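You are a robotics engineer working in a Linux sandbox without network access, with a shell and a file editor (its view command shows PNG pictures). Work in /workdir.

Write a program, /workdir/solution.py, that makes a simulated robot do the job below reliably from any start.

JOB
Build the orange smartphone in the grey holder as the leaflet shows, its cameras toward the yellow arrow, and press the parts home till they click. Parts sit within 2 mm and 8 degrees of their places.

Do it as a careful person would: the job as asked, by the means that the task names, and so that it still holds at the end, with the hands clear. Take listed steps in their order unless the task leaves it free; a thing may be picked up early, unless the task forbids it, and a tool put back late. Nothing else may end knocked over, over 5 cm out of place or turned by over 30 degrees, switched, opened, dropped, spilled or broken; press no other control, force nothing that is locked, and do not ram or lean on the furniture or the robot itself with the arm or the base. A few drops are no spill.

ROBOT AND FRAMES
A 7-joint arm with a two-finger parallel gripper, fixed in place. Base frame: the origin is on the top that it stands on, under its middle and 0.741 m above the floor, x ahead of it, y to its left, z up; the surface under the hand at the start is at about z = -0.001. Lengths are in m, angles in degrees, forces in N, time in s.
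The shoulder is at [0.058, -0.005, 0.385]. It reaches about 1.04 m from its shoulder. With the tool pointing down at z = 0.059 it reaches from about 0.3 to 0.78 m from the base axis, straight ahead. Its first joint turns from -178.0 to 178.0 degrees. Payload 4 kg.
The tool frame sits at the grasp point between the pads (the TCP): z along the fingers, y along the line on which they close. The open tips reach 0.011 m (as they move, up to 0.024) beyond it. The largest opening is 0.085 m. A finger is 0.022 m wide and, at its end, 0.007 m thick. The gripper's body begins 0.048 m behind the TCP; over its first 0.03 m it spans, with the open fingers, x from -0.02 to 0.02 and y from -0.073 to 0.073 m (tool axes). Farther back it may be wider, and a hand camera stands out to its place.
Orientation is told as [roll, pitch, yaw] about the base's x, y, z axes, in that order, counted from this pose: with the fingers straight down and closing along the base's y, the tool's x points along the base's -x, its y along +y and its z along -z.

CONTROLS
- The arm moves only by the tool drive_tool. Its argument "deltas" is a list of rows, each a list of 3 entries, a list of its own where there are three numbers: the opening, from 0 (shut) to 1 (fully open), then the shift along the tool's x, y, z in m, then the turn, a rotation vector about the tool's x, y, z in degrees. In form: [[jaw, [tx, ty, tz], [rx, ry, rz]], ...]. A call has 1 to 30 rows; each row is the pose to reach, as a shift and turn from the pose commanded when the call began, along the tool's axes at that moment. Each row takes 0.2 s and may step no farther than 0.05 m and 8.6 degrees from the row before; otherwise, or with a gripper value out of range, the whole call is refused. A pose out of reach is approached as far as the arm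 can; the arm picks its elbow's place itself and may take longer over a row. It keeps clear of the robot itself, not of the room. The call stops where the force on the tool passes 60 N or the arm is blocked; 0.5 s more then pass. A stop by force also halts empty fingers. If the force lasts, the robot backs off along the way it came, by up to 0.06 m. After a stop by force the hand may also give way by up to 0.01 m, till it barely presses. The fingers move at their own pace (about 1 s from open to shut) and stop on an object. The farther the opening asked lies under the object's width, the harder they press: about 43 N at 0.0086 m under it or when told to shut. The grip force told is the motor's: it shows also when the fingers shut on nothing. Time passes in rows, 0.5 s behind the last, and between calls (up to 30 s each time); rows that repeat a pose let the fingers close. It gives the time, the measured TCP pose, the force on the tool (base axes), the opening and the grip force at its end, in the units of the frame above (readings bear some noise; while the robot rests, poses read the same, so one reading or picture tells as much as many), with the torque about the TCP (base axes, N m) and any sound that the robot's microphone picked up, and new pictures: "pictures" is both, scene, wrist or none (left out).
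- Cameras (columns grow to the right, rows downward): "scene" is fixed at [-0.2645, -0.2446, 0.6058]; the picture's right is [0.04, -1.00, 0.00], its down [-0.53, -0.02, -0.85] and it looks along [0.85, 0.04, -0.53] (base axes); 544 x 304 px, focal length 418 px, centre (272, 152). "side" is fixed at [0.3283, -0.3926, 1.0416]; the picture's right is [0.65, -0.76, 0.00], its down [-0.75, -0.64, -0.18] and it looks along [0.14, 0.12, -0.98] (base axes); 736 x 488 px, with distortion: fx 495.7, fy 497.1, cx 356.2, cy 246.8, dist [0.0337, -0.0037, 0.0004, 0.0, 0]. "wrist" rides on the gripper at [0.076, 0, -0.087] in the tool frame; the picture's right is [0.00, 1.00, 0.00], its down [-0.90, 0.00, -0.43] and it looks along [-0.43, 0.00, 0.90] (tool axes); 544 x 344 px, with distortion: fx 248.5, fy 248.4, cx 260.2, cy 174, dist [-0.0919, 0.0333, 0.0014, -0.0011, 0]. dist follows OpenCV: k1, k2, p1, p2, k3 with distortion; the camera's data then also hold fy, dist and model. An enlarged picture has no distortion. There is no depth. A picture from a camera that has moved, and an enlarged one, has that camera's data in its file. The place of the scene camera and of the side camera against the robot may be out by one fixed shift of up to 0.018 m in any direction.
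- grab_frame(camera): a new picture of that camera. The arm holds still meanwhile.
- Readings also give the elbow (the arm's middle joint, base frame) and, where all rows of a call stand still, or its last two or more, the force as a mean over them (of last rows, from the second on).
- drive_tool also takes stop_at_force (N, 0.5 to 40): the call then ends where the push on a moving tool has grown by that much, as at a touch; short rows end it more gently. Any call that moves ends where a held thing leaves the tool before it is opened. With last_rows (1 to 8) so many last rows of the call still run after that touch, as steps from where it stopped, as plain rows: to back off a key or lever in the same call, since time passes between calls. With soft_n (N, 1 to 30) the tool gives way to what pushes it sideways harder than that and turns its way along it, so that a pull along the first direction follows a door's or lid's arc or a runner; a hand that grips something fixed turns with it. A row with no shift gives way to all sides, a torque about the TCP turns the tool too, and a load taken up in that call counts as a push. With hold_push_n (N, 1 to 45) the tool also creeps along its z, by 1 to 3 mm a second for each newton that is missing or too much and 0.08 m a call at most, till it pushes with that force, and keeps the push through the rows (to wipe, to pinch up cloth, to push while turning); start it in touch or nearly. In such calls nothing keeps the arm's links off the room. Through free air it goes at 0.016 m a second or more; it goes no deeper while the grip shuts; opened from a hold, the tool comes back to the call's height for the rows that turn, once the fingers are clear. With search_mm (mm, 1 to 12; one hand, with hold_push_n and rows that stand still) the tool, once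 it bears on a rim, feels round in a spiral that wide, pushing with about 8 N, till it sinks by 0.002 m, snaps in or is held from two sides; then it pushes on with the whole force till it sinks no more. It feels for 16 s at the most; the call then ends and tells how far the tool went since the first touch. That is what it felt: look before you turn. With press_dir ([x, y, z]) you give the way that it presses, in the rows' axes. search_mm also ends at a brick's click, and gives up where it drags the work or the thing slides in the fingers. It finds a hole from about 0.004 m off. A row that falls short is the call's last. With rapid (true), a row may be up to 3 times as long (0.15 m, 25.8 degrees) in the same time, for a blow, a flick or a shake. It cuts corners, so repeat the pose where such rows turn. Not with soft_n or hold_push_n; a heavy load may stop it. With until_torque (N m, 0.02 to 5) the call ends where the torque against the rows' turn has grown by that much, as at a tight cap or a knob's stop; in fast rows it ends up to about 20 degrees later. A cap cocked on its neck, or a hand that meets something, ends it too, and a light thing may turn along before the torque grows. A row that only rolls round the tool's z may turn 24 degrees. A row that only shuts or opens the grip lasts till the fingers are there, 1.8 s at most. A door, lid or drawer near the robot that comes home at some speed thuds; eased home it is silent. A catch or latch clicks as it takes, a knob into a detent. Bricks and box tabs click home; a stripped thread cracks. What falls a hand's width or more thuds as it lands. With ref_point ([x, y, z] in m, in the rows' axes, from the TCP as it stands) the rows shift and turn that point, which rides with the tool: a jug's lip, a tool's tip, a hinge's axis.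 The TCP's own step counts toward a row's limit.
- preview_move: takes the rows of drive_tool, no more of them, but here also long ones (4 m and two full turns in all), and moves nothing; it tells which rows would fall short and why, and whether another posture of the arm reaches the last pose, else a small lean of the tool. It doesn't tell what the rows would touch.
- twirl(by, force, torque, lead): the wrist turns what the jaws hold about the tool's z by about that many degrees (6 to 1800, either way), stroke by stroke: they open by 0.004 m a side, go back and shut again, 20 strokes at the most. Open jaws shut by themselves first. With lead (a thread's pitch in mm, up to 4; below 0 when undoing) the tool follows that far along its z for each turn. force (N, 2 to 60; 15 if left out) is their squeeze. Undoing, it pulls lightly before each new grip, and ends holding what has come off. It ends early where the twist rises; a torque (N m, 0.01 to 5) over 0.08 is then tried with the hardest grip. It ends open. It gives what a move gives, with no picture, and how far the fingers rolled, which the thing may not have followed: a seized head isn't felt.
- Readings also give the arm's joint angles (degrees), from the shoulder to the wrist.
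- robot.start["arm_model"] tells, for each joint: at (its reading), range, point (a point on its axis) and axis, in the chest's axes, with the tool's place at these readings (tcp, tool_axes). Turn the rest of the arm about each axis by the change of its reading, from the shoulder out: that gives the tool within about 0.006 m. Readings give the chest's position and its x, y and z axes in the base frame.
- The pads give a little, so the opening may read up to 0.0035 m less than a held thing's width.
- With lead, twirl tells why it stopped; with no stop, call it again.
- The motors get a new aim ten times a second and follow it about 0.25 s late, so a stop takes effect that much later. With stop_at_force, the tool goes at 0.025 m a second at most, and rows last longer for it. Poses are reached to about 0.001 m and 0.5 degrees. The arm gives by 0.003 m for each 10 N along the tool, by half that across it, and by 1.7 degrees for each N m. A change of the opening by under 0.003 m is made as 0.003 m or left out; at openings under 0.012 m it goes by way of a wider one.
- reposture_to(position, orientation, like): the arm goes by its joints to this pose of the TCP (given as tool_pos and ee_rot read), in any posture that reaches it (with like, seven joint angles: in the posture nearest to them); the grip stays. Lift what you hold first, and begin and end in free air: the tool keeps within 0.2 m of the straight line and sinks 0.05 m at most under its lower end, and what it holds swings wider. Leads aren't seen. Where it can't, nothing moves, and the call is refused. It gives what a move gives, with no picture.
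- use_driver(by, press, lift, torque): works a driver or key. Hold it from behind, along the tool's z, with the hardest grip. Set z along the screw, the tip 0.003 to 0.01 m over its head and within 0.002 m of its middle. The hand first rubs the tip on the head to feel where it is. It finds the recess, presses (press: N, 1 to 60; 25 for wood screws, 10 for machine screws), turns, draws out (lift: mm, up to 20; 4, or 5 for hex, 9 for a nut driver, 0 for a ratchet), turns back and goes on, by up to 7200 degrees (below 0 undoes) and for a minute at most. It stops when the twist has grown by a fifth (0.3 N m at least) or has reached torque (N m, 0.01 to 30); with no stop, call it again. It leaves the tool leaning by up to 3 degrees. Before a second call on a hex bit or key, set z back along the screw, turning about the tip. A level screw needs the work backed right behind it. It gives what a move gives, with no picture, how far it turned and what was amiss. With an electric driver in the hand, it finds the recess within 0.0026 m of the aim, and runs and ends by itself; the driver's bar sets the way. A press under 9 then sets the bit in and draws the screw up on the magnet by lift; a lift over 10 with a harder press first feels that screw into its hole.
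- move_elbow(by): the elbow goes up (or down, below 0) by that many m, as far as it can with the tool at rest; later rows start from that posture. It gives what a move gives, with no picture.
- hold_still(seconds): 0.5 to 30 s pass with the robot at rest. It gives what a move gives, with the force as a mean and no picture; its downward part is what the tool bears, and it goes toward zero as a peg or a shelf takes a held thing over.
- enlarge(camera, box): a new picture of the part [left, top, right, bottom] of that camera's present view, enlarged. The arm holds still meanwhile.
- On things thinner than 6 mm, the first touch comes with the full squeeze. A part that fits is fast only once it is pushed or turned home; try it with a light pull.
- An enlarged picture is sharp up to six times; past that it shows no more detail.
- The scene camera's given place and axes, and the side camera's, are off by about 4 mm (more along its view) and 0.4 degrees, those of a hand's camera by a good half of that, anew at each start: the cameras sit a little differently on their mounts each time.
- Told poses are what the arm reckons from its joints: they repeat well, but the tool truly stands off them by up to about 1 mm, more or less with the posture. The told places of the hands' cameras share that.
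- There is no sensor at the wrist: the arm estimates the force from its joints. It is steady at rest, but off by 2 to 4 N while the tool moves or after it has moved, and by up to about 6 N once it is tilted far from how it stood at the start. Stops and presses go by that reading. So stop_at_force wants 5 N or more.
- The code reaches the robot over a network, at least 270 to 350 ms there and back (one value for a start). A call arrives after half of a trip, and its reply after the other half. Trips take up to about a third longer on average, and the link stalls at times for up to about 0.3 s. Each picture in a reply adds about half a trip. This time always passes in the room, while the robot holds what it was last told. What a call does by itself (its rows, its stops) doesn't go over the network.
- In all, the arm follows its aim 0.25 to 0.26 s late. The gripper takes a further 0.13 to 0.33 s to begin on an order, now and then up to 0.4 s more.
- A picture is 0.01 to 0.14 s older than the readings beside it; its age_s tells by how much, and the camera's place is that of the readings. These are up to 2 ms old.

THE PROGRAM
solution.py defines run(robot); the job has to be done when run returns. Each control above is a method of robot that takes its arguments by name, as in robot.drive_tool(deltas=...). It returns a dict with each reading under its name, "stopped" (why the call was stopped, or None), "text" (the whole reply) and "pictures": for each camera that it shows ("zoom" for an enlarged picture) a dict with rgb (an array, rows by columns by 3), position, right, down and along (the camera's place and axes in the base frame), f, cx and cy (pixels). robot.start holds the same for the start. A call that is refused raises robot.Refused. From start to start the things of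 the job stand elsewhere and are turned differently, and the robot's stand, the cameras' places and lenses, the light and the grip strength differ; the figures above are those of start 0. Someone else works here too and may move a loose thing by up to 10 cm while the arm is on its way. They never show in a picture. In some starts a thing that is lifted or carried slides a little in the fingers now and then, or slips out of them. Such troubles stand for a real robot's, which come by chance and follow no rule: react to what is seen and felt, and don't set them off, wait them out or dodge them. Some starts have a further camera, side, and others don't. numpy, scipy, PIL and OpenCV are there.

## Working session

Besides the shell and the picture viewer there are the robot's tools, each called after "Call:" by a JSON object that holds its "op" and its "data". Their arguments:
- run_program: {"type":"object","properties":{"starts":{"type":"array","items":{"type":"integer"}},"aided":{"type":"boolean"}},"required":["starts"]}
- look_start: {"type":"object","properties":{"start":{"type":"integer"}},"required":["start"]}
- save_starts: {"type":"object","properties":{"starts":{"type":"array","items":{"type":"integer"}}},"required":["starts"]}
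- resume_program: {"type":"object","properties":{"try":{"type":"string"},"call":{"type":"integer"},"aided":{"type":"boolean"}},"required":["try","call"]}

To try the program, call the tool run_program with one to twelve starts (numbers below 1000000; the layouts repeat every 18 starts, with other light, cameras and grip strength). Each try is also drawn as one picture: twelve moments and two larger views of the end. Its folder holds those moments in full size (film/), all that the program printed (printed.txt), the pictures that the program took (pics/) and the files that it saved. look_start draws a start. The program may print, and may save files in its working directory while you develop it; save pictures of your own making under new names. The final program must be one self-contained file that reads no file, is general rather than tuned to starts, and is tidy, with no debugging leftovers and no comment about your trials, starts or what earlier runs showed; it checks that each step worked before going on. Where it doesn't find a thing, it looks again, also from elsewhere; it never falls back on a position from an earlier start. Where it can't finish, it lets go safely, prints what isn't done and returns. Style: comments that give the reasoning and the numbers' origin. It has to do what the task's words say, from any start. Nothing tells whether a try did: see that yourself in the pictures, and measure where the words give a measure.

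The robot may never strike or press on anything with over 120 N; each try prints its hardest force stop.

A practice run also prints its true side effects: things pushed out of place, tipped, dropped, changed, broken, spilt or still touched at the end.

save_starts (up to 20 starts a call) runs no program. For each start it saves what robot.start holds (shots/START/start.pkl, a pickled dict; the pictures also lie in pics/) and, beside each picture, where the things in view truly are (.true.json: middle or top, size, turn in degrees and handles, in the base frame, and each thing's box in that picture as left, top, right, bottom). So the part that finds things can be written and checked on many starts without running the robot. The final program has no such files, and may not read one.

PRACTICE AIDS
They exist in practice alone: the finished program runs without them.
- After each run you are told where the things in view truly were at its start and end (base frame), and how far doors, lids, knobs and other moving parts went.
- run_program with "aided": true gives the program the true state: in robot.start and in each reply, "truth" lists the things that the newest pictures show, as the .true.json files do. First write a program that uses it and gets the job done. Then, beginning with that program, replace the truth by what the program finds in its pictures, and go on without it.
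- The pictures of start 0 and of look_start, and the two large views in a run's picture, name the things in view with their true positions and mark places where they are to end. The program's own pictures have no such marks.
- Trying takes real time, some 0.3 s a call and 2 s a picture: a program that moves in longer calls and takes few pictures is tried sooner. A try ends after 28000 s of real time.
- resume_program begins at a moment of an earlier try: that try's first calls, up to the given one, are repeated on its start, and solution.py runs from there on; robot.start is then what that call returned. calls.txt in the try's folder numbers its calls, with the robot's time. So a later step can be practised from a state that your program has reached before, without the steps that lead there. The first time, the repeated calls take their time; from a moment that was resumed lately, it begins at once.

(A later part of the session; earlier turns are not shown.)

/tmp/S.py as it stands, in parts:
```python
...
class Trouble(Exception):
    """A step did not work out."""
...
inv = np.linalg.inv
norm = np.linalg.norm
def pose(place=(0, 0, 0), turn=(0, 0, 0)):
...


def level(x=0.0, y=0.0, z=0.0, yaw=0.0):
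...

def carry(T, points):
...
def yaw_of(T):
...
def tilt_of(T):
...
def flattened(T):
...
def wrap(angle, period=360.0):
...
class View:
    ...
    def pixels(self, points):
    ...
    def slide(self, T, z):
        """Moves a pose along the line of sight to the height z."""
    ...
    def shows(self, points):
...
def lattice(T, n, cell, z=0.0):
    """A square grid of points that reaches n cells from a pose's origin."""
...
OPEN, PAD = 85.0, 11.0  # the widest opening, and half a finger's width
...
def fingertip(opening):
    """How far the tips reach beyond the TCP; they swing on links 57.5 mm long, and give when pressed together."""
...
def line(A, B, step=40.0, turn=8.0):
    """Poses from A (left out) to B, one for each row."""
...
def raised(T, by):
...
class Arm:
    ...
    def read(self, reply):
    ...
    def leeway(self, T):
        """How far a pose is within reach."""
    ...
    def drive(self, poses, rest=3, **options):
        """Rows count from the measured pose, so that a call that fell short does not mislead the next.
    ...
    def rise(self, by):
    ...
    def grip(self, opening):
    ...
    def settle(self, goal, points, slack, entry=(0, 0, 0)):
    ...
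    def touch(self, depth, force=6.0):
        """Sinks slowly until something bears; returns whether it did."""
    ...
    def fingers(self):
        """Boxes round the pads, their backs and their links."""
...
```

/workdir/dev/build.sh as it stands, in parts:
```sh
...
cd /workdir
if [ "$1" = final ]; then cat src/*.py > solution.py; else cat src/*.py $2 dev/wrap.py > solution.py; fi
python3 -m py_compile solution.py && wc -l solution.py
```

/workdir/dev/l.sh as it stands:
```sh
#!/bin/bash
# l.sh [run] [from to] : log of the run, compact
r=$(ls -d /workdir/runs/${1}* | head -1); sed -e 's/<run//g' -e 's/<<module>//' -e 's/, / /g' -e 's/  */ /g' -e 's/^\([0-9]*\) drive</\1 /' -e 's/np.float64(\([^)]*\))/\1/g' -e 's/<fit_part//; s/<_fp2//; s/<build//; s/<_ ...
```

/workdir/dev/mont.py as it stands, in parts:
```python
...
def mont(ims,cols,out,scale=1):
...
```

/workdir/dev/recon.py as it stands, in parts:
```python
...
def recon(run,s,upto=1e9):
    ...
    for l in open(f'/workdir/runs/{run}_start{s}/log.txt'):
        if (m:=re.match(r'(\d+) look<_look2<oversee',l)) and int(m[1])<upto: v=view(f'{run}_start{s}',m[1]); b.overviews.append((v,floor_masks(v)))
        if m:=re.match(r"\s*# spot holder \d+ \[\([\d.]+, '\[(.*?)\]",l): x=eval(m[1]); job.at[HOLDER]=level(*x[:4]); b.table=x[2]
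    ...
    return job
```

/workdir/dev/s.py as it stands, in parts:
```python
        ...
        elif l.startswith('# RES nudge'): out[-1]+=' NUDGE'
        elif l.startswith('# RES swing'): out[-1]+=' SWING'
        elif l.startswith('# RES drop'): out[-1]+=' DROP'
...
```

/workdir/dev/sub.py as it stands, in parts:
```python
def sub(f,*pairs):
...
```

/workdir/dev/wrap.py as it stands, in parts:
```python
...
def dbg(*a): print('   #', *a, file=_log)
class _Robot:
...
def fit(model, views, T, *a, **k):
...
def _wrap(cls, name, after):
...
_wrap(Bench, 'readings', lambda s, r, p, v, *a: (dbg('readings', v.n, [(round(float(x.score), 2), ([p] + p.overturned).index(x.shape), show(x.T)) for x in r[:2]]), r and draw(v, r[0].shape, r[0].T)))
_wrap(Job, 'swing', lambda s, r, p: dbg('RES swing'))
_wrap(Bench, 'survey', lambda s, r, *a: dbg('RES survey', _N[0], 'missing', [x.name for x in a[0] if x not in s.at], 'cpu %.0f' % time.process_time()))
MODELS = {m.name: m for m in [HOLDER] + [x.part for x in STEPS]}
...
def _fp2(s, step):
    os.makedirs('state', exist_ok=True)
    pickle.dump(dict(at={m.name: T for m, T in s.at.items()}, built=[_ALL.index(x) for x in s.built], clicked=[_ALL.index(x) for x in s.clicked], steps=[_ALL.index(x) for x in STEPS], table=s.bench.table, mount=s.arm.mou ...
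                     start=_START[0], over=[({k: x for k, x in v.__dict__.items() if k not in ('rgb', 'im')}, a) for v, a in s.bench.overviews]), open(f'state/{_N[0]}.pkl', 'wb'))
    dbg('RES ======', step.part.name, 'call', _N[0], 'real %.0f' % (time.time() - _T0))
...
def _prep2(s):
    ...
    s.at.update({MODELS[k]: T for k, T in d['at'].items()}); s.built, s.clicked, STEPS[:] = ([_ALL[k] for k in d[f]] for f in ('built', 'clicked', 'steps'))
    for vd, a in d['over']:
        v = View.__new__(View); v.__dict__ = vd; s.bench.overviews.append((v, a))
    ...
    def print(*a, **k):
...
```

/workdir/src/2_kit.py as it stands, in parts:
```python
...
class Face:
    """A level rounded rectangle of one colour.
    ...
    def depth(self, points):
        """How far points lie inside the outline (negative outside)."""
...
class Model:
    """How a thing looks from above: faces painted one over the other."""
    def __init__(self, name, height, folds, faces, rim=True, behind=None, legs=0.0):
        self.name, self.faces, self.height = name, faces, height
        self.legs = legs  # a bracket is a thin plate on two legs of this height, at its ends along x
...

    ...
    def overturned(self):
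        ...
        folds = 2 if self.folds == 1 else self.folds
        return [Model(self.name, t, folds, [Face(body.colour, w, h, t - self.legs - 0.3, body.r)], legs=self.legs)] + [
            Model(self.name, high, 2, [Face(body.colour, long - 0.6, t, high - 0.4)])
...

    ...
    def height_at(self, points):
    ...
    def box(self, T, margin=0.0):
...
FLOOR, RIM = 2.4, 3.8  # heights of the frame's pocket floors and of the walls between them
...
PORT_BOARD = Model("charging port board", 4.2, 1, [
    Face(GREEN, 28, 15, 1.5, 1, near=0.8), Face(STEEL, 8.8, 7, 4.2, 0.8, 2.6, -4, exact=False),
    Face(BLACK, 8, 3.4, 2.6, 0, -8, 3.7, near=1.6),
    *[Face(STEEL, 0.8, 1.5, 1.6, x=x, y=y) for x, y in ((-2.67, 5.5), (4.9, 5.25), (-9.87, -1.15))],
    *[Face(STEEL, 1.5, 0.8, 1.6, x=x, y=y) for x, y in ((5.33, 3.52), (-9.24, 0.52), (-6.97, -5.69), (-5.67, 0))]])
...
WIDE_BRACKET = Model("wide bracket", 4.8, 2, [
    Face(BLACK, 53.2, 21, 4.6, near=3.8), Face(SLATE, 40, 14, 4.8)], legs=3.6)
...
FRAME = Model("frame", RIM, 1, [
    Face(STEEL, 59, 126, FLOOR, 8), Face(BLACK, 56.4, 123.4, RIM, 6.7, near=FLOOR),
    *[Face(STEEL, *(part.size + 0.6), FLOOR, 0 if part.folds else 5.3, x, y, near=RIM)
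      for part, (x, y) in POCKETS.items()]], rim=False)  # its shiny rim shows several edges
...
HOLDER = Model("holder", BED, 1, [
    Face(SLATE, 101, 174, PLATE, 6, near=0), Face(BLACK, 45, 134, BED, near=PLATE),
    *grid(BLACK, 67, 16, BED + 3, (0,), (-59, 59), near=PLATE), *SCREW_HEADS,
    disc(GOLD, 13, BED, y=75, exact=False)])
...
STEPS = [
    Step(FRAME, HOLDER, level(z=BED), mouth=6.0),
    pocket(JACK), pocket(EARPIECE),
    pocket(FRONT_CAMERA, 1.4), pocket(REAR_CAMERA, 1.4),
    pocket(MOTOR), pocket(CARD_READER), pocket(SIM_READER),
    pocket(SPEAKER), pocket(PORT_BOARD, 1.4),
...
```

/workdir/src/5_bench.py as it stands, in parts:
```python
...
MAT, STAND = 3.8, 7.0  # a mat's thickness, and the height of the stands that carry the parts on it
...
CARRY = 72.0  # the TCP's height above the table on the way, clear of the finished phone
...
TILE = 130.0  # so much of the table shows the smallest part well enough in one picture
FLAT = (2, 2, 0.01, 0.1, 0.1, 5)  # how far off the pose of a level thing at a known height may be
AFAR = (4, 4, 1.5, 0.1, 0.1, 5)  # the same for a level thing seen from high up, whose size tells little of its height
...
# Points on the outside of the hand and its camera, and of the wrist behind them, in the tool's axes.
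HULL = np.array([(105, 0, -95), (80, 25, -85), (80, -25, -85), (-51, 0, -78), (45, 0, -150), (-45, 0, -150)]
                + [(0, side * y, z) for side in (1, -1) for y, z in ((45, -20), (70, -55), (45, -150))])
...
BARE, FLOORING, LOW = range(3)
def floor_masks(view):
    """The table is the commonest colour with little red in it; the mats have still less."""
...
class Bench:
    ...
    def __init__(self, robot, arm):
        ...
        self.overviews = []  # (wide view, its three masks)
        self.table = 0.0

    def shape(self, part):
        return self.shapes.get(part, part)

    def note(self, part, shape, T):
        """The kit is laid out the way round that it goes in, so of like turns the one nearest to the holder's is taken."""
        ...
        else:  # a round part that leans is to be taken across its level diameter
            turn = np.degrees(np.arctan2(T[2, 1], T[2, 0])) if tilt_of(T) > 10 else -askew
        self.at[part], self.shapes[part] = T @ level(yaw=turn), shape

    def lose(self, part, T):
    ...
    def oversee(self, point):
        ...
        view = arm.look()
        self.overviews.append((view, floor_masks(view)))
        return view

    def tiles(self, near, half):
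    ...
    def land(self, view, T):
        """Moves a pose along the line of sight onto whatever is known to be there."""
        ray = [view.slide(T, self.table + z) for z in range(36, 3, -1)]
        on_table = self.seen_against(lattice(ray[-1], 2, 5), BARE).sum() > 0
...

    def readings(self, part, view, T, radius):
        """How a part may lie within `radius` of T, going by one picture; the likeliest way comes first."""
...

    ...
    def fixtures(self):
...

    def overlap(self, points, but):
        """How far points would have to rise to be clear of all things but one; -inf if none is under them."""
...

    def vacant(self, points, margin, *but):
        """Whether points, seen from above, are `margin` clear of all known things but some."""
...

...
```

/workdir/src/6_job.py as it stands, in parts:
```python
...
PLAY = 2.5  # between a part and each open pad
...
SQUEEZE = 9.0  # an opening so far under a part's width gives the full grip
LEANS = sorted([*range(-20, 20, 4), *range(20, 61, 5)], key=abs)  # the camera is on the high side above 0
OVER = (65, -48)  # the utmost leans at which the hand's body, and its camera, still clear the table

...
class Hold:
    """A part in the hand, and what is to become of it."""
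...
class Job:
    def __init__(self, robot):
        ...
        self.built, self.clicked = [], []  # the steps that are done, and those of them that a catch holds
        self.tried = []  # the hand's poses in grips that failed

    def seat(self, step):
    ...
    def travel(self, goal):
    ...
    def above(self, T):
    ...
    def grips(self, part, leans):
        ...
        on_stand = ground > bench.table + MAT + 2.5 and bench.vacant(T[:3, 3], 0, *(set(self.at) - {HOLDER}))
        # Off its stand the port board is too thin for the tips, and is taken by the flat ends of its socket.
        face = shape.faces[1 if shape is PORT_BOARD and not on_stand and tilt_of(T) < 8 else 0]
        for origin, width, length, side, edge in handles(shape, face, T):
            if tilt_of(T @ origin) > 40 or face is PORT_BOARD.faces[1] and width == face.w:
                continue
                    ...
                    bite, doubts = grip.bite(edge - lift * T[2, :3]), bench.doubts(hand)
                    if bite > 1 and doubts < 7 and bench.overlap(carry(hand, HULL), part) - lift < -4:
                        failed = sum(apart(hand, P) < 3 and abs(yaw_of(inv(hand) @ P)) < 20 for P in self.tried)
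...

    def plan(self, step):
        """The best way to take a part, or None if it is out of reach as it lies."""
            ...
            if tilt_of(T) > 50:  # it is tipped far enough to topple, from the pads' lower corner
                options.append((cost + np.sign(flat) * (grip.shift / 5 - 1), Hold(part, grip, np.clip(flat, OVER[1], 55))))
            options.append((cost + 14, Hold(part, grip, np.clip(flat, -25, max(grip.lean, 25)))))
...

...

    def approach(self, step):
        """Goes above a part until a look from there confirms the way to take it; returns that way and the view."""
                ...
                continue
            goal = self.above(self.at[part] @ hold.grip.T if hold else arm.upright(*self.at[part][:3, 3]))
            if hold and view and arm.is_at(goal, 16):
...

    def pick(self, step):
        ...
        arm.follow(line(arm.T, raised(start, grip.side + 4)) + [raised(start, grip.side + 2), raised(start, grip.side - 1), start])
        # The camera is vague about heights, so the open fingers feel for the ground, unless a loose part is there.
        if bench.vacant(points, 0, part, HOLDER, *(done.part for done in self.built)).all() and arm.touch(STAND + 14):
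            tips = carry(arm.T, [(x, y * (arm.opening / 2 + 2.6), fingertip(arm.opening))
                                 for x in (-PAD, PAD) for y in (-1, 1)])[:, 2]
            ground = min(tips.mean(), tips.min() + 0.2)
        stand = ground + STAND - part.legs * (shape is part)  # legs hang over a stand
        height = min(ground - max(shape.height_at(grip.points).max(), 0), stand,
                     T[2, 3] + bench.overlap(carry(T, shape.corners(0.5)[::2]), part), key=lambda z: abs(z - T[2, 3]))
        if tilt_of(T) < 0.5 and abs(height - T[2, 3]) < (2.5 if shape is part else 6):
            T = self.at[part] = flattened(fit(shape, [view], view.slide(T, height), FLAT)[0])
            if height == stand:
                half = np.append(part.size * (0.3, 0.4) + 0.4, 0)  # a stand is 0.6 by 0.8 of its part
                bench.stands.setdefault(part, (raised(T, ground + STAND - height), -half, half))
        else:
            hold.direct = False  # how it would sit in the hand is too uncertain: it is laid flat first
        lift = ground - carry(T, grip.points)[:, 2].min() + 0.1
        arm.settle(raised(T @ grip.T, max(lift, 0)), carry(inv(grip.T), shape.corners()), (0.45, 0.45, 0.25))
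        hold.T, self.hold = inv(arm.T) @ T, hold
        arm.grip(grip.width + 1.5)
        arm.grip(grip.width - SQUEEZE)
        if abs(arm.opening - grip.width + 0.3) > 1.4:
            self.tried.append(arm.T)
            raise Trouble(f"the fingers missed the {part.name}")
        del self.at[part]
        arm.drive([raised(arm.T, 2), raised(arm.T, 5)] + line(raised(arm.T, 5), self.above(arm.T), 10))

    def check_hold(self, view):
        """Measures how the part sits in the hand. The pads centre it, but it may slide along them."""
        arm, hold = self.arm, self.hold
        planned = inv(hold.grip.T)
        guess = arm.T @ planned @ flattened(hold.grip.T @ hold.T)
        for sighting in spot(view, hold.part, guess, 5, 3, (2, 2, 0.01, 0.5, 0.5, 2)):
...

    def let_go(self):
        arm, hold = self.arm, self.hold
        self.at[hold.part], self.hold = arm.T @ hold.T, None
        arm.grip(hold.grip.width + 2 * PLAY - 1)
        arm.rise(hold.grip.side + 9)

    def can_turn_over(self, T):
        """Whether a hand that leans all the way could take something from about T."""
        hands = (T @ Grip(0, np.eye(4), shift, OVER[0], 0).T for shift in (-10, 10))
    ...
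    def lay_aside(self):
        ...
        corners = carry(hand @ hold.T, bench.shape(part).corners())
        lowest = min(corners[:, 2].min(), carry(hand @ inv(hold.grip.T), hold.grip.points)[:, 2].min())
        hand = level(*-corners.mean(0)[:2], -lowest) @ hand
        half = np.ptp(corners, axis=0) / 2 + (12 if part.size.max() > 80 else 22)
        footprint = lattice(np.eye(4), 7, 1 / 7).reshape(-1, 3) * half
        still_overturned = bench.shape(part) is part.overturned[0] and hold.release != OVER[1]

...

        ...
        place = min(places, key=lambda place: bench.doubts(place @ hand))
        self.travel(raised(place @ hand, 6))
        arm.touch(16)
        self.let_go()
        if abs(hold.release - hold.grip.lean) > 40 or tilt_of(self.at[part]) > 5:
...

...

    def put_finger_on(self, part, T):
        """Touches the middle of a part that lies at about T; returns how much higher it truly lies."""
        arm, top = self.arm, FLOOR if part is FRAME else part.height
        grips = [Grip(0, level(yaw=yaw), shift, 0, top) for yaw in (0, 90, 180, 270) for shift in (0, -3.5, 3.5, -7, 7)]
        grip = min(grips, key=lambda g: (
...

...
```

Call:
{"op": "run_program", "data": {"starts": [3,5,9,7]}}

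```text
start 3: the program ran to its end; ended at 1241 s after 455 calls; force stops 0; side effects: none; picture: runs/033_start3/film.png
truly, at the start (base frame, m): small phone frame middle [0.315, 0.206, 0.004], turned -117.0 degrees; phone earpiece middle [0.489, 0.153, 0.004], turned -117.0 degrees; headphone jack middle [0.529, 0.233, 0.005], turned -117.0 degrees; sim reader middle [0.397, 0.248, 0.004], turned -117.0 degrees; memory card reader middle [0.418, 0.289, 0.004], turned -117.0 degrees; phone loudspeaker middle [0.309, -0.073, 0.005], turned -123.0 degrees; rear camera middle [0.469, 0.111, 0.005], turned -117.0 degrees; front camera middle [0.51, 0.194, 0.005], turned -117.0 degrees; small main board middle [0.423, 0.154, 0.004], turned -117.0 degrees; large shield middle [0.454, 0.217, 0.004], turned -117.0 degrees; small shield middle [0.477, 0.262, 0.004], turned -117.0 degrees; charging port board middle [0.32, 0.329, 0.005], turned -117.0 degrees; small phone battery middle [0.242, -0.038, 0.005], turned -123.0 degrees; wide board bracket middle [0.491, -0.055, -0.006], turned -138.0 degrees; narrow antenna bracket middle [0.422, -0.174, 0.002], turned -123.0 degrees; orange phone cover middle [0.222, -0.208, -0.005], turned 74.0 degrees
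truly, at the end (base frame, m): small phone frame middle [0.315, 0.206, 0.004], turned -117.0 degrees; phone earpiece middle [0.489, 0.153, 0.004], turned -117.0 degrees; headphone jack middle [0.529, 0.233, 0.005], turned -117.0 degrees; sim reader middle [0.397, 0.248, 0.004], turned -117.0 degrees; memory card reader middle [0.541, 0.001, -0.007], turned -124.0 degrees; phone loudspeaker middle [0.31, -0.074, 0.005], turned -123.0 degrees; rear camera middle [0.469, 0.111, 0.005], turned -117.0 degrees; small main board middle [0.423, 0.154, 0.004], turned -117.0 degrees; large shield middle [0.454, 0.217, 0.004], turned -117.0 degrees; small shield middle [0.537, 0.052, -0.007], turned -93.0 degrees; charging port board middle [0.32, 0.329, 0.005], turned -117.0 degrees; small phone battery middle [0.243, -0.038, 0.005], turned -123.0 degrees; wide board bracket middle [0.491, -0.055, -0.006], turned -138.0 degrees; narrow antenna bracket middle [0.375, -0.271, -0.006], turned 105.0 degrees; orange phone cover middle [0.219, -0.209, -0.005], turned 75.0 degrees; camera glass middle [0.356, -0.101, 0.004], turned -126.0 degrees
calls 455 real 1114 cpu 356

start 5: the program ran to its end; ended at 1632 s after 612 calls; force stops 0; side effects: none; picture: runs/033_start5/film.png
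truly, at the start (base frame, m): small phone frame middle [0.406, 0.135, 0.009], turned -123.0 degrees; phone earpiece middle [0.573, 0.062, 0.009], turned -123.0 degrees; headphone jack middle [0.622, 0.137, 0.01], turned -123.0 degrees; sim reader middle [0.493, 0.167, 0.009], turned -123.0 degrees; memory card reader middle [0.518, 0.206, 0.009], turned -123.0 degrees; vibration motor middle [0.447, 0.197, 0.009], turned -123.0 degrees; phone loudspeaker middle [0.268, -0.075, 0.01], turned -137.0 degrees; rear camera middle [0.548, 0.023, 0.01], turned -123.0 degrees; front camera middle [0.598, 0.1, 0.01], turned -123.0 degrees; small main board middle [0.508, 0.071, 0.009], turned -123.0 degrees; large shield middle [0.546, 0.13, 0.009], turned -123.0 degrees; small shield middle [0.573, 0.172, 0.009], turned -123.0 degrees; charging port board middle [0.425, 0.256, 0.01], turned -123.0 degrees; small phone battery middle [0.211, -0.025, 0.01], turned -137.0 degrees; wide board bracket middle [0.229, 0.088, -0.001], turned -169.0 degrees; narrow antenna bracket middle [0.354, -0.2, 0.007], turned -137.0 degrees
truly, at the end (base frame, m): small phone frame middle [0.406, 0.135, 0.009], turned -123.0 degrees; phone earpiece middle [0.573, 0.062, 0.009], turned -123.0 degrees; headphone jack middle [0.622, 0.137, 0.01], turned -123.0 degrees; sim reader middle [0.493, 0.167, 0.009], turned -123.0 degrees; memory card reader middle [0.518, 0.206, 0.009], turned -123.0 degrees; vibration motor middle [0.365, 0.348, -0.002], turned 86.0 degrees; phone loudspeaker middle [0.268, -0.075, 0.01], turned -137.0 degrees; rear camera middle [0.548, 0.023, 0.01], turned -123.0 degrees; front camera middle [0.598, 0.1, 0.01], turned -123.0 degrees; small main board middle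 [0.508, 0.071, 0.009], turned -123.0 degrees; large shield middle [0.546, 0.13, 0.009], turned -123.0 degrees; small shield middle [0.573, 0.172, 0.009], turned -123.0 degrees; charging port board middle [0.425, 0.256, 0.01], turned -123.0 degrees; small phone battery middle [0.211, -0.025, 0.01], turned -137.0 degrees; wide board bracket middle [0.27, 0.22, -0.001], turned -170.0 degrees; narrow antenna bracket middle [0.354, -0.2, 0.007], turned -137.0 degrees
calls 612 real 1198 cpu 300

start 9: the program ran to its end; ended at 1373 s after 529 calls; force stops 0; side effects: none; picture: runs/033_start9/film.png
truly, at the start (base frame, m): small phone frame middle [0.449, 0.058, 0.011], turned -137.0 degrees; phone earpiece middle [0.595, -0.052, 0.011], turned -137.0 degrees; headphone jack middle [0.66, 0.01, 0.012], turned -137.0 degrees; sim reader middle [0.541, 0.069, 0.011], turned -137.0 degrees; memory card reader middle [0.574, 0.1, 0.011], turned -137.0 degrees; vibration motor middle [0.503, 0.109, 0.011], turned -137.0 degrees; phone loudspeaker middle [0.254, -0.109, 0.012], turned -128.0 degrees; rear camera middle [0.561, -0.084, 0.012], turned -137.0 degrees; front camera middle [0.628, -0.021, 0.012], turned -137.0 degrees; small main board middle [0.533, -0.028, 0.011], turned -137.0 degrees; large shield middle [0.584, 0.02, 0.011], turned -137.0 degrees; small shield middle [0.62, 0.055, 0.011], turned -137.0 degrees; charging port board middle [0.496, 0.171, 0.012], turned -137.0 degrees; small phone battery middle [0.19, -0.069, 0.012], turned -128.0 degrees; wide board bracket middle [0.462, -0.058, 0.008], turned 90.0 degrees; narrow antenna bracket middle [0.359, -0.218, 0.009], turned -128.0 degrees
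truly, at the end (base frame, m): small phone frame middle [0.449, 0.058, 0.011], turned -137.0 degrees; phone earpiece middle [0.595, -0.052, 0.011], turned -137.0 degrees; headphone jack middle [0.466, 0.245, 0.001], turned 79.0 degrees; sim reader middle [0.541, 0.069, 0.011], turned -137.0 degrees; memory card reader middle [0.574, 0.1, 0.011], turned -137.0 degrees; vibration motor middle [0.503, 0.109, 0.011], turned -137.0 degrees; phone loudspeaker middle [0.254, -0.109, 0.012], turned -128.0 degrees; rear camera middle [0.561, -0.084, 0.012], turned -136.0 degrees; front camera middle [0.628, -0.021, 0.012], turned -136.0 degrees; small main board middle [0.283, 0.096, 0.0], turned 127.0 degrees; large shield middle [0.584, 0.02, 0.011], turned -137.0 degrees; small shield middle [0.62, 0.055, 0.011], turned -136.0 degrees; charging port board middle [0.496, 0.171, 0.012], turned -137.0 degrees; small phone battery middle [0.19, -0.069, 0.012], turned -128.0 degrees; wide board bracket middle [0.462, -0.058, 0.008], turned 90.0 degrees; narrow antenna bracket middle [0.359, -0.262, 0.013], turned 113.0 degrees
calls 529 real 1326 cpu 508

start 7: the program ran to its end; ended at 894 s after 394 calls; force stops 2, the hardest at 60 N; side effects: none; picture: runs/033_start7/film.png
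truly, at the start (base frame, m): small phone frame middle [0.394, -0.125, 0.005], turned -54.0 degrees; phone earpiece middle [0.522, 0.006, 0.005], turned -54.0 degrees; headphone jack middle [0.468, 0.078, 0.005], turned -54.0 degrees; sim reader middle [0.395, -0.033, 0.004], turned -54.0 degrees; memory card reader middle [0.368, 0.004, 0.004], turned -54.0 degrees; vibration motor middle [0.351, -0.066, 0.005], turned -54.0 degrees; phone loudspeaker middle [0.596, -0.332, 0.005], turned -55.0 degrees; rear camera middle [0.549, -0.032, 0.005], turned -54.0 degrees; front camera middle [0.494, 0.043, 0.005], turned -54.0 degrees; small main board middle [0.49, -0.053, 0.004], turned -54.0 degrees; large shield middle [0.448, 0.004, 0.004], turned -54.0 degrees; small shield middle [0.419, 0.044, 0.004], turned -54.0 degrees; charging port board middle [0.288, -0.065, 0.005], turned -54.0 degrees; small phone battery middle [0.539, -0.38, 0.005], turned -55.0 degrees; wide board bracket middle [0.453, -0.272, -0.006], turned -25.0 degrees; narrow antenna bracket middle [0.732, -0.263, 0.002], turned -55.0 degrees
truly, at the end (base frame, m): small phone frame middle [0.394, -0.125, 0.005], turned -54.0 degrees; phone earpiece middle [0.522, 0.006, 0.005], turned -54.0 degrees; headphone jack middle [0.468, 0.078, 0.005], turned -54.0 degrees; sim reader middle [0.395, -0.033, 0.004], turned -54.0 degrees; memory card reader middle [0.368, 0.004, 0.004], turned -54.0 degrees; vibration motor middle [0.351, -0.066, 0.005], turned -54.0 degrees; phone loudspeaker middle [0.596, -0.332, 0.005], turned -55.0 degrees; rear camera middle [0.549, -0.032, 0.005], turned -54.0 degrees; front camera middle [0.494, 0.043, 0.005], turned -54.0 degrees; small main board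 middle [0.49, -0.053, 0.004], turned -54.0 degrees; large shield middle [0.448, 0.004, 0.004], turned -54.0 degrees; small shield middle [0.419, 0.044, 0.004], turned -54.0 degrees; charging port board middle [0.436, -0.218, -0.006], turned 134.0 degrees; small phone battery middle [0.539, -0.38, 0.005], turned -55.0 degrees; wide board bracket middle [0.453, -0.272, -0.006], turned -25.0 degrees; narrow antenna bracket middle [0.732, -0.263, 0.002], turned -55.0 degrees
calls 394 real 655 cpu 181
```

```bash
cd /workdir; for r in runs/033*; do echo $r; grep -h "TEST\|RES survey" $r/log.txt | sed 's/ *# TEST//; s/arm stopped in row/stop/g' | cut -c1-600; done
```

```text
runs/033_start3
   # RES survey 27 missing [] cpu 4
   # RES survey 159 missing [] cpu 44
 narrow bracket 167:u0>0 182:b0>0 198:b65>-48 223:b65>-48 248:b65>-48 265:b0>0 284:b65>-48 300:b0>0 319:b65>-48
 small shield 334:u0>0 354:b65>-48 373:b0>0 395:b65>-48 UP
 memory card reader 414:u0>0 426:b0>0 445:b65>-48 UP
runs/033_start5
   # RES survey 20 missing [] cpu 3
   # RES survey 159 missing [] cpu 40
 fingerprint sensor 168:u0>0 183:b0>0 184!stop 11: the hel 198!fingers missed the fingerprint 214!fingers missed the fingerprint 228!fingers missed the fingerprint 240!fingers missed the fingerprint 253!fingers missed the fingerprint 271!fingers missed the fingerprint 283!fingers missed the fingerprint
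 wide bracket 296:u-12>-12 317:b65>-48 339:b65>-48 358:b65>-48 379:b65>-48 404:b65>-48 427:b65>-48 446:b65>-48 466:b65>-48
 vibration motor 481:u0>0 498:b0>0 512:b0>0 529:b0>0 543:b0>0 557:b0>0 578:b0>0 593:b0>0 607:b0>0
runs/033_start7
   # RES survey 9 missing [] cpu 2
   # RES survey 86 missing [] cpu 38
 cam -48 -0.5
 cam -52 -0.4
 cam -56 2.0
 the arm does not get to its aim
 111!stop 1: the forc 125:u28L-4>-4 137!fingers missed the charging po 148!fingers missed the charging po 158!fingers missed the charging po 171!fingers missed the charging po 184!fingers missed the charging po 196:u7L0>0 198!stop 12: the hel 215!fingers missed the charging po 225!fingers missed the charging po 236!fingers missed the charging po 248!fingers missed the charging po 257!fingers missed the charging po 269!stop 4: the held 297!fingers missed the charging po 308:u7L0>0 310!stop 6: the held 324!stop 1: the forc 332!fingers missed the charging po 341!fingers missed the charging po 352
runs/033_start9
   # RES survey 10 missing [] cpu 3
   # RES survey 123 missing [] cpu 30
 orange cover 134:u0>0 147:b0>0 162:b65>-48 164!stop 7: the arm  171!orange cover is not where it w 186:b65>-48 193!orange cover is not where it w 218!orange cover is not where it w 241!orange cover is not where it w 359!orange cover is not where it w
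 main board 369:u0>0 390:b65>-48 391!stop 7: the held 435:b65>-48 458:b65>-48 459!stop 6: the held UP
 headphone jack 494:u0>0 507:b0>0 521:b65>-48 UP
```

```bash
cd /workdir && dev/w.sh 033 3 .7 7:111 7:137 7:225 5:198 5:240 5:326 9:171 9:193 9:218; for a in "7 100 111" "7 133 137" "7 221 225" "5 192 198" "5 339 345" "9 162 165" "9 186 193"; do set -- $a; echo; dev/l.sh 033_start$1 $2 $3 | grep -v "look<\|RES examine\|fit" | cut -c1-165 | tail -6; done; grep -B3 "TEST the arm" runs/033_start7/log.txt | cut -c1-200 | tail -2
```

```text
107 touch<pick<port 22 {stop_at_force: 6.0} t 184.3 [288.3 -65.0 20.7] [0.1 -4.2 125.5] F [0.6 -1.5 1.9] o 20.0 0.2 row 13 
108 jog<settle<pick<port 8 t 186.7 [289.1 -67.0 26.5] [0.1 -4.2 125.5] F [0.4 0.3 1.5] o 20.0 0.1 
109 jog<settle<pick<port 8 t 189.1 [288.9 -66.2 26.3] [0.1 -4.2 125.5] F [0.9 -1.4 2.7] o 20.0 0.0 
110 grip<pick<port 1 t 190.6 [288.9 -66.2 26.3] [0.1 -4.2 125.5] F [1.0 -1.5 2.8] o 16.8 0.0 
111 grip<pick<port 1 t 192.0 [289.5 -67.1 30.9] [0.0 -4.0 125.5] F [0.8 -1.2 6.4] o 6.0 0.2 row 1: the force on the tool passed its {stops so far: 1 the hardest at 6
 # >>> the arm stopped in row 1: the force on the tool passed its limit at 60 N (the readings are from after the stop); the commanded pose is now the measured one

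 # RES plan charging port board 0 [263.08 -180.34 -7.64 -82.46 0.0] (w 7 yaw 180 shift -6.6 lean 0 foot 0 turn 0 doubts 0)
134 follow<pick<port 7 t 241.0 [260.2 -189.9 20.3] [-0.1 0.1 97.3] F [0.3 -0.9 2.2] o 11.5 0.1 {stops so far: 1 the hardest at 60 N}
135 touch<pick<port 22 {stop_at_force: 6.0} t 243.0 [260.0 -190.0 17.9] [-0.1 0.1 97.3] F [0.2 -1.7 2.7] o 11.5 0.1 row 6y {stops so far: 1 the hardest at 60 N}
136 grip<pick<port 1 t 244.5 [260.0 -189.9 17.9] [-0.1 0.1 97.3] F [0.2 -1.4 2.0] o 7.6 0.1 {stops so far: 1 the hardest at 60 N}
137 grip<pick<port 1 t 246.0 [260.5 -190.6 19.7] [-0.1 0.1 97.3] F [-1.0 -1.7 7.2] o 0.0 33.1 {stops so far: 1 the hardest at 60 N}
 # >>> the fingers missed the charging port board

221 touch<pick<port 22 {stop_at_force: 6.0} t 447.8 [315.4 -309.2 17.9] [0.1 0.0 -117.7] F [-0.1 -1.0 3.4] o 12.0 0.1 row 7y {stops so far: 1 the hardest at 60 N}
222 jog<settle<pick<port 8 t 450.1 [314.1 -309.2 17.9] [0.1 -0.1 -117.7] F [0.7 -1.8 2.2] o 12.0 0.1 {stops so far: 1 the hardest at 60 N}
223 jog<settle<pick<port 8 t 452.5 [314.4 -309.2 17.9] [0.1 -0.1 -117.7] F [0.5 -0.5 1.1] o 12.0 0.0 {stops so far: 1 the hardest at 60 N}
224 grip<pick<port 1 t 454.0 [314.3 -309.2 17.8] [0.1 -0.1 -117.7] F [0.3 -0.4 1.0] o 8.0 0.1 {stops so far: 1 the hardest at 60 N}
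225 grip<pick<port 1 t 455.6 [314.5 -309.8 19.9] [0.1 0.0 -117.8] F [0.1 -1.4 6.2] o 0.0 32.7 {stops so far: 1 the hardest at 60 N}
 # >>> the fingers missed the charging port board

194 jog<settle<pick 8 t 385.9 [295.9 -55.2 24.7] [-0.1 -3.7 -133.1] F [0.0 -2.0 0.1] o 17.2 0.0 
195 jog<settle<pick 8 t 388.5 [297.3 -57.0 25.7] [-0.1 -3.7 -133.1] F [-0.3 -0.6 -1.1] o 17.2 0.1 
196 jog<settle<pick 8 t 390.9 [296.8 -56.0 25.1] [-0.1 -3.7 -133.1] F [0.1 -1.9 0.3] o 17.2 0.1 
197 grip<pick<_run 1 t 392.5 [296.9 -56.0 25.1] [-0.1 -3.7 -133.1] F [0.1 -1.7 0.2] o 13.3 0.1 
198 grip<pick<_run 1 t 393.9 [296.9 -56.0 25.1] [-0.1 -3.7 -133.1] F [0.1 -1.8 0.3] o 2.0 0.1 
 # >>> the fingers missed the fingerprint sensor

341 follow<travel<travel<lay_aside 6 t 783.2 [277.1 185.6 69.3] [0.1 -48.2 98.8] F [0.7 0.2 -0.9] o 53.2 43.4 [-42 78 -41 137 17 -3 -77] 
342 follow<move<travel<travel 5 t 785.1 [278.0 186.1 24.2] [0.1 -48.1 98.9] F [0.3 -0.6 0.1] o 53.2 43.2 [-41 84 -36 134 19 -5 -74] 
343 touch<lay_aside<_run 17 {stop_at_force: 6.0} t 788.0 [278.4 186.7 18.5] [0.0 -48.1 98.9] F [0.1 -0.9 1.2] o 53.2 43.7 row 10 
344 grip<let_go<lay_aside 1 t 789.6 [278.4 186.7 18.5] [0.0 -48.1 99.4] F [0.4 -0.9 1.0] o 57.1 0.0 
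345 rise<let_go<lay_aside 5 t 791.5 [278.8 186.7 32.3] [0.0 -48.1 99.4] F [1.0 -0.6 -1.4] o 57.1 0.0 
 # RES plan wide bracket 0 [274.38 206.8 -2.83 -80.98 0.0] (w 53.2 yaw -90 shift 0.0 lean 0 foot 0 turn 0 doubts 0)

162 pick<_run 10 t 320.1 [268.6 -314.6 71.1] [0.0 65.0 96.9] F [2.6 -0.9 -0.2] o 58.9 41.9 
163 follow<travel<travel<lay_aside 28 t 328.5 [269.1 -328.4 85.3] [0.0 -18.2 50.8] F [0.0 -1.3 -1.3] o 58.9 41.7 [-52 50 27 111 -52 47 -13] 
164 follow<travel<travel<lay_aside 8 t 330.6 [268.3 -329.8 85.4] [-0.1 -45.9 50.8] F [-1.7 -1.4 -1.2] o 58.9 41.5 [-70 63 20 93 -49 75 -9] row 7: the arm was blocked
 # >>> the arm stopped in row 7: the arm was blocked; the commanded pose is now the measured one
165 follow<move<recover 4 t 332.2 [267.8 -329.2 97.5] [0.0 -45.9 50.8] F [-2.5 -0.6 -0.4] o 58.9 41.5 {stops so far: 1}

190 grip<let_go<lay_aside 1 t 407.1 [243.4 -313.0 104.6] [0.3 -47.9 25.2] F [-0.4 -0.9 -0.3] o 62.7 0.0 {stops so far: 1}
191 rise<let_go<lay_aside 5 t 409.0 [243.5 -313.2 121.5] [0.3 -47.9 25.2] F [-1.3 -0.5 -0.4] o 62.7 0.0 {stops so far: 1}
 # RES plan orange cover 0 [273.37 -299.3 -1.13 25.46 0.0] (w 59 yaw 90 shift 0.0 lean 0 foot 0 turn 0 doubts 0)
192 follow<travel<travel<approach 27 t 415.9 [274.0 -299.9 71.2] [-0.1 0.2 115.4] F [-0.2 -1.0 0.1] o 85.1 0.1 [-42 45 17 123 -43 18 31] {stops so far: 1}
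 # readings 193 []
 # >>> the orange cover is not where it was
103 drive<follow<move<travel<port 4  t 171.4 [374.5, -320.5, 68.4] [-0.4, -58.4, 110.1] F [-1.2, -2.7, 3.1] o 0.0 32.3 [-57, 91, -12, 28, -5, 118, -19]  {'out of reach, approached as far as the arm ca
   # TEST the arm does not get to its aim
```

View /tmp/m.png

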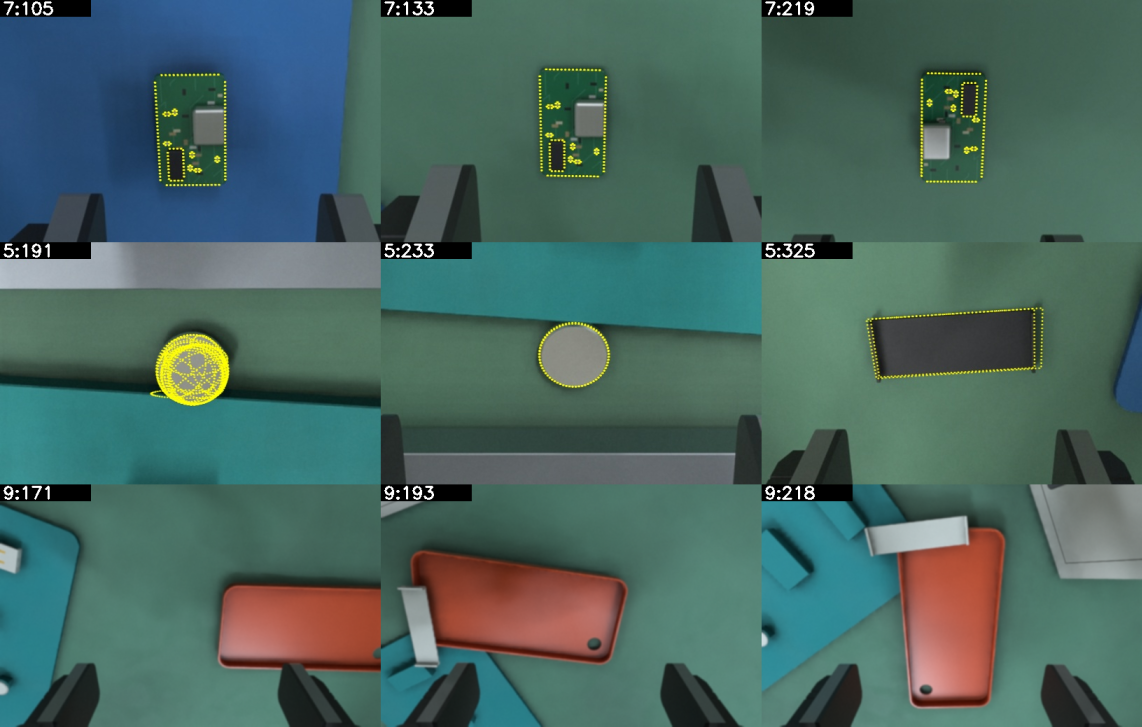

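```bash
cd /workdir && grep -h -A22 "RES plan charging port" runs/02[3-9]*/log.txt runs/03[01]*/log.txt | grep "grip<pick" | awk '{for(i=1;i<=NF;i++) if($i=="o") printf "%s/%s ", $(i+1),$(i+2)}'; python3 - <<'E'
exec(open('dev/sub.py').read())
sub('src/2_kit.py',
'''        return [Model(self.name, t, folds, [Face(body.colour, w, h, t - self.legs - 0.3, body.r)], legs=self.legs)] + [''',
'''        back = Face(body.colour, w, h, t - self.legs - 0.3, body.r, near=body.near if t > 5 else None)
        return [Model(self.name, t, folds, [back], behind=self.behind, legs=self.legs)] + [''',
'self.name, self.faces, self.height = name, faces, height','self.name, self.faces, self.height, self.behind = name, faces, height, behind')
sub('src/5_bench.py',
'HULL = np.array([(105, 0, -95), (80, 25, -85), (80, -25, -85),','HULL = np.array([(93, 0, -93), (80, 25, -85), (80, -25, -85),',
'''        self.table = 0.0

''','''        self.table = 0.0
        self.mats = np.zeros((2 * REACH + 1,) * 2)  # a map of the table; positive where the latest views show a mat

''',
'FLAT = (2, 2, 0.01','CELL, REACH = 1.5, 800  # the size of a cell in the map of the table, and how many there are to each side\nFLAT = (2, 2, 0.01',
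'''        self.overviews.append((view, floor_masks(view)))
        return view
''','''        self.chart(view)
        return view

    def chart(self, view):
        masks = floor_masks(view)
        self.overviews.append((view, masks))
        mats = cv2.morphologyEx((masks[FLOORING] > masks[BARE]).astype(np.uint8), cv2.MORPH_OPEN,
                                cv2.getStructuringElement(cv2.MORPH_ELLIPSE, (13, 13)))
        (column, row), n = (view.T[:2, 3] / CELL).astype(int), 220
        points = lattice(level(column * CELL, row * CELL), n, CELL, self.table + MAT / 2)
        votes = cv2.remap(2.0 * mats - 1, view.pixels(points).astype(np.float32), None, cv2.INTER_LINEAR)
        window = self.mats[REACH + row - n:REACH + row + n + 1, REACH + column - n:REACH + column + n + 1]
        window += 0.6 * view.shows(points) * (votes - window)
''',
('        ray = [view.slide(T, self.table + z)','    def readings'),
'''        ray = np.array([view.slide(T, self.table + z) for z in np.arange(36.5, -1, -1)])
        return ray[np.argmax(self.depths(ray[:, :3, 3], None) > 0)]

''',
('    def overlap(self','    def vacant'),
'''    def depths(self, points, but):
        """How far each point would have to rise to be clear of the table, the mats and all things but one."""
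        column, row = np.clip(points[:, :2] / CELL + REACH + 0.5, 0, 2 * REACH).astype(int).T
        depths = self.table + MAT * (self.mats[row, column] > 0) - points[:, 2]
        boxes = self.fixtures() + [self.shape(thing).box(T, 0.3) for thing, T in self.at.items() if thing not in (HOLDER, but)]
        span = norm(np.ptp(points, axis=0)) + 110
        for T, low, high in boxes:
            if norm(T[:2, 3] - points[0, :2]) < span:
                q = carry(inv(T), points)
                over = ((q[:, :2] > low[:2]) & (q[:, :2] < high[:2])).all(1) & (tilt_of(T) < 50 or q[:, 2] > low[2])
                sunk = T is self.at.get(FRAME) and np.max([face.depth(q[over]) for face in FRAME.faces[2:]], 0) > 1
                depths[over] = np.maximum(depths[over], high[2] - (RIM - FLOOR) * sunk - q[over, 2])
        return depths

    def overlap(self, points, but):
        return self.depths(points, but).max()

''',
'''if tilt_of(T) > 10 else -askew
''','''if tilt_of(T) > 10 else -askew * (shape is part)
''')
sub('src/6_job.py','OVER = (65, -48)','OVER = (65, -57)',
'face is PORT_BOARD.faces[1] and width == face.w','face is PORT_BOARD.faces[1] and width != face.w','the flat ends of its socket','the sides of its socket',
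"self.tried = []  # the hand's poses in grips that failed","self.tried = []  # the hand's poses in the latest grips, as long as they fail",
'if bite > 1 and doubts < 7 and bench.overlap(carry(hand, HULL), part) - lift < -4:','if bite > 1.6 and doubts < 7 and bench.overlap(carry(hand, HULL), part) - lift < -2:',
'''            goal = self.above(self.at[part] @ hold.grip.T if hold''','''            if view and (hold is None or len(self.tried) > 2):
                self.drag_out(part)
                view = None
                continue
            goal = self.above(self.at[part] @ hold.grip.T if hold''',
'''    def approach(self''','''    def drag_out(self, part):
        """Drags a part that the fingers cannot get round to the most open ground near it."""
        arm, bench, T, shape = self.arm, self.bench, self.at[part], self.bench.shape(part)
        corners = carry(T, shape.corners(-2))
        foot = level(*corners.mean(0)[:2], corners[:, 2].min() + 1.2)
        corners[:, 2] = foot[2, 3]
        around = lattice(foot, 6, (part.size.max() / 2 + 12) / 6).reshape(-1, 3)
        self.tried, ways = [], []
        bench.mirages.append((part, T))
        self.put_finger_on(part, raised(foot, np.ptp(carry(T, shape.corners())[:, 2]) - 1.2 - part.height), 15)
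        for yaw in range(0, 360, 15):
            for shift in carry(level(yaw=yaw), [(far, 0, 0) for far in range(10, 121, 5)]):
                crowding = (bench.depths(around + shift, part) > 0).mean()
                blocked = (bench.depths(corners + shift, part) > 0).mean()
                ways.append((crowding + blocked + norm(shift) / 500 + (arm.leeway(pose(shift) @ arm.T) < 10), *shift))
                if blocked > 0.3:
                    break
        shift, start = pose(min(ways)[1:]), raised(arm.T, -1.5)
        bench.lose(part, shift @ T)
        arm.drive([start, start] + line(start, shift @ start, 5), rest=1, stop_at_force=12)
        arm.rise(20)

    def approach(self''',
('        # The camera is vague about heights','    def check_hold'),
'''        # The camera is vague about heights, so the open fingers feel for the ground, unless a loose part is there.
        if bench.vacant(points, 0, part, HOLDER, *(done.part for done in self.built)).all() and arm.touch(STAND + 14):
            tips = carry(arm.T, [(x, y * (arm.opening / 2 + 2.6), fingertip(arm.opening))
                                 for x in (-PAD, PAD) for y in (-1, 1)])[:, 2]
            ground = min(tips.mean(), tips.min() + 0.2)
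        stand = ground + STAND - part.legs * (shape is part)  # legs hang over a stand
        under_tips = max(shape.height_at(grip.points).max(), 0)
        height = min(ground - under_tips, stand, T[2, 3] + bench.overlap(carry(T, shape.corners(-1)[::2]), part),
                     key=lambda z: abs(z - T[2, 3]) + 2 * (z not in (ground - under_tips, stand)))
        sink = 0
        if tilt_of(T) < 0.5 and abs(height - T[2, 3]) < (2.5 if shape is part else 6):
            T = self.at[part] = flattened(fit(shape, [view], view.slide(T, height), FLAT)[0])
            if height == stand:
                half = np.append(part.size * (0.3, 0.4) + 0.4, 0)  # a stand is 0.6 by 0.8 of its part
                bench.stands.setdefault(part, (raised(T, ground + STAND - height), -half, half))
        else:
            hold.direct, sink = False, 8  # its pose is too uncertain: it is taken low down, and laid flat first
        lift = ground - carry(T, grip.points)[:, 2].min() + 0.1
        arm.settle(raised(T @ grip.T, max(lift, -sink)), carry(inv(grip.T), shape.corners()), (0.45, 0.45, 0.25))
        hold.T, self.hold = inv(arm.T) @ T, hold
        self.tried.append(arm.T)
        arm.grip(grip.width + 1.5)
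        if under_tips:  # tips that bear down ride up less readily over the rounded socket
            arm.rise(-4)
        arm.grip(grip.width - SQUEEZE)
        if abs(arm.opening - grip.width + 0.3) > 1.4:
            raise Trouble(f"the fingers missed the {part.name}")
        arm.drive([raised(arm.T, 2), raised(arm.T, 5)] + line(raised(arm.T, 5), self.above(arm.T), 10))
        del self.at[part], self.tried[:]

''',
'''    def let_go(self):
        arm, hold = self.arm, self.hold
        self.at[hold.part], self.hold = arm.T @ hold.T, None
        arm.grip(hold.grip.width + 2 * PLAY - 1)
        arm.rise(hold.grip.side + 9)
''','''    def let_go(self):
        arm, hold = self.arm, self.hold
        self.at[hold.part], self.hold = arm.T @ hold.T, None
        arm.grip(hold.grip.width + 2 * PLAY - 1)
        # A part that is tipped topples toward the hand, which therefore backs off along the fingers.
        back = hold.grip.side + 9 + hold.part.size.max() / 2 * (tilt_of(arm.T) > 45)
        arm.drive(line(arm.T, arm.T @ level(z=-back) if tilt_of(arm.T) > 45 else raised(arm.T, back), 10))
''',
('        lowest = min(corners','        footprint ='),
'''        body = np.vstack([carry(inv(hold.grip.T), hold.grip.points), HULL + (0, 0, 3)])
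        extent = np.ptp(corners, axis=0)
        # It topples from its lowest edge, and then takes up more room on that side.
        fall = np.hypot(extent[0], extent[2]) - extent[0]
        way = np.sign(corners[:, 0].mean() - corners[corners[:, 2].argmin(), 0])
        hand = level(*-corners.mean(0)[:2] - (way * fall / 2, 0), -min(*corners[:, 2], *carry(hand, body)[:, 2])) @ hand
        half = (extent + (fall, 0, 0)) / 2 + (12 if part.size.max() > 80 else 22)
''',
'''        self.travel(raised(place @ hand, 6))
        arm.touch(16)
''','''        arm.travel(raised(place @ hand, 6), bench.table + CARRY + fall)
        arm.touch(6 if hold.release == OVER[1] else 16)  # the camera is not to touch
''',
'''    def put_finger_on(self, part, T):''','''    def put_finger_on(self, part, T, turns=90):''',
'for yaw in (0, 90, 180, 270) for shift in (0, -3.5, 3.5, -7, 7)]','for yaw in range(0, 360, turns) for shift in (0, -3.5, 3.5, -7, 7)]',
'''Hold(part, grip, np.clip(flat, OVER[1], 55))''','''Hold(part, grip, np.clip(flat, -52, 55))''')
sub('dev/recon.py','b.overviews.append((v,floor_masks(v)))','b.chart(v)')
sub('dev/wrap.py',"n=_N[0],\n","n=_N[0], mats=np.packbits(s.bench.mats > 0), fallen=[m.name for m in s.bench.fallen],\n",
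"    for vd, a in d['over']:","    s.bench.mats = np.unpackbits(d['mats'])[:s.bench.mats.size].reshape(s.bench.mats.shape) - .5; s.bench.fallen = {MODELS[k] for k in d['fallen']}\n    for vd, a in d['over']:",
"_wrap(Job, 'swing'","_wrap(Job, 'drag_out', lambda s, r, p: dbg('RES drag'))\n_wrap(Job, 'swing'")
sub('dev/s.py',"        elif l.startswith('# RES swing')","        elif l.startswith('# RES drag'): out[-1]+=' DRAG'\n        elif l.startswith('# RES swing')")
E
cd dev; cat > /tmp/a.py <<'E'
from recon import *
ims=[]
for s in (3,5,9,7):
  t=time.time(); job=recon('033',s,200); b=job.bench; print(len(b.overviews),round(time.time()-t,1),end=' ')
  P=lattice(job.at[HOLDER],150,2).reshape(-1,3); d=b.depths(P,None).reshape(301,301); ims.append(cv2.applyColorMap(np.clip(np.sqrt(np.maximum(d,0))*50,0,255).astype(np.uint8),cv2.COLORMAP_JET))
  for st in STEPS:
    if st.part in job.at and st.part is not WIDE_BRACKET:
      b.note(st.part,st.part,job.at[st.part]); h=job.plan(st); print(h and f'{round(yaw_of(h.grip.T))}{"" if h.direct else "a"}',end=' '); b.note(st.part,st.part,job.seat(st))
  print()
mont(ims,4,'/tmp/m.png',1)
E
python3 - < /tmp/a.py
```

```text
16.8/0.1 15.2/18.4 16.0/0.1 14.8/16.6 16.1/0.0 11.5/3.7 16.3/0.1 14.7/20.8 16.3/0.0 12.4/0.2 16.3/0.0 12.4/0.2 16.5/0.1 15.2/20.1 29.5/0.0 28.0/19.5 29.6/0.1 28.0/16.5 29.6/0.2 28.0/22.1 29.6/0.1 28.0/16.7 16.8/0.1 15.2/15.8 16.7/0.0 15.1/30.8 20 3.3 90 180 180 180 180 180 90 90 90 0 90 90 180 90 -90 -90 180 180 
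20 3.2 90 180 180 180 180 180 90 90 90 180 90 90 180 90a 90 Traceback (most recent call last):
  File "<stdin>", line 8, in <module>
  File "/tmp/S.py", line 1230, in plan
    there = raised(self.seat(step), max(step.proud, min(step.mouth, 1.4)) + 0.4)
                   ~~~~~~~~~^^^^^^
  File "/tmp/S.py", line 1143, in seat
    return self.at[step.base] @ step.seat
           ~~~~~~~^^^^^^^^^^^
KeyError: <S.Model object at 0x7f034d77f350>
```

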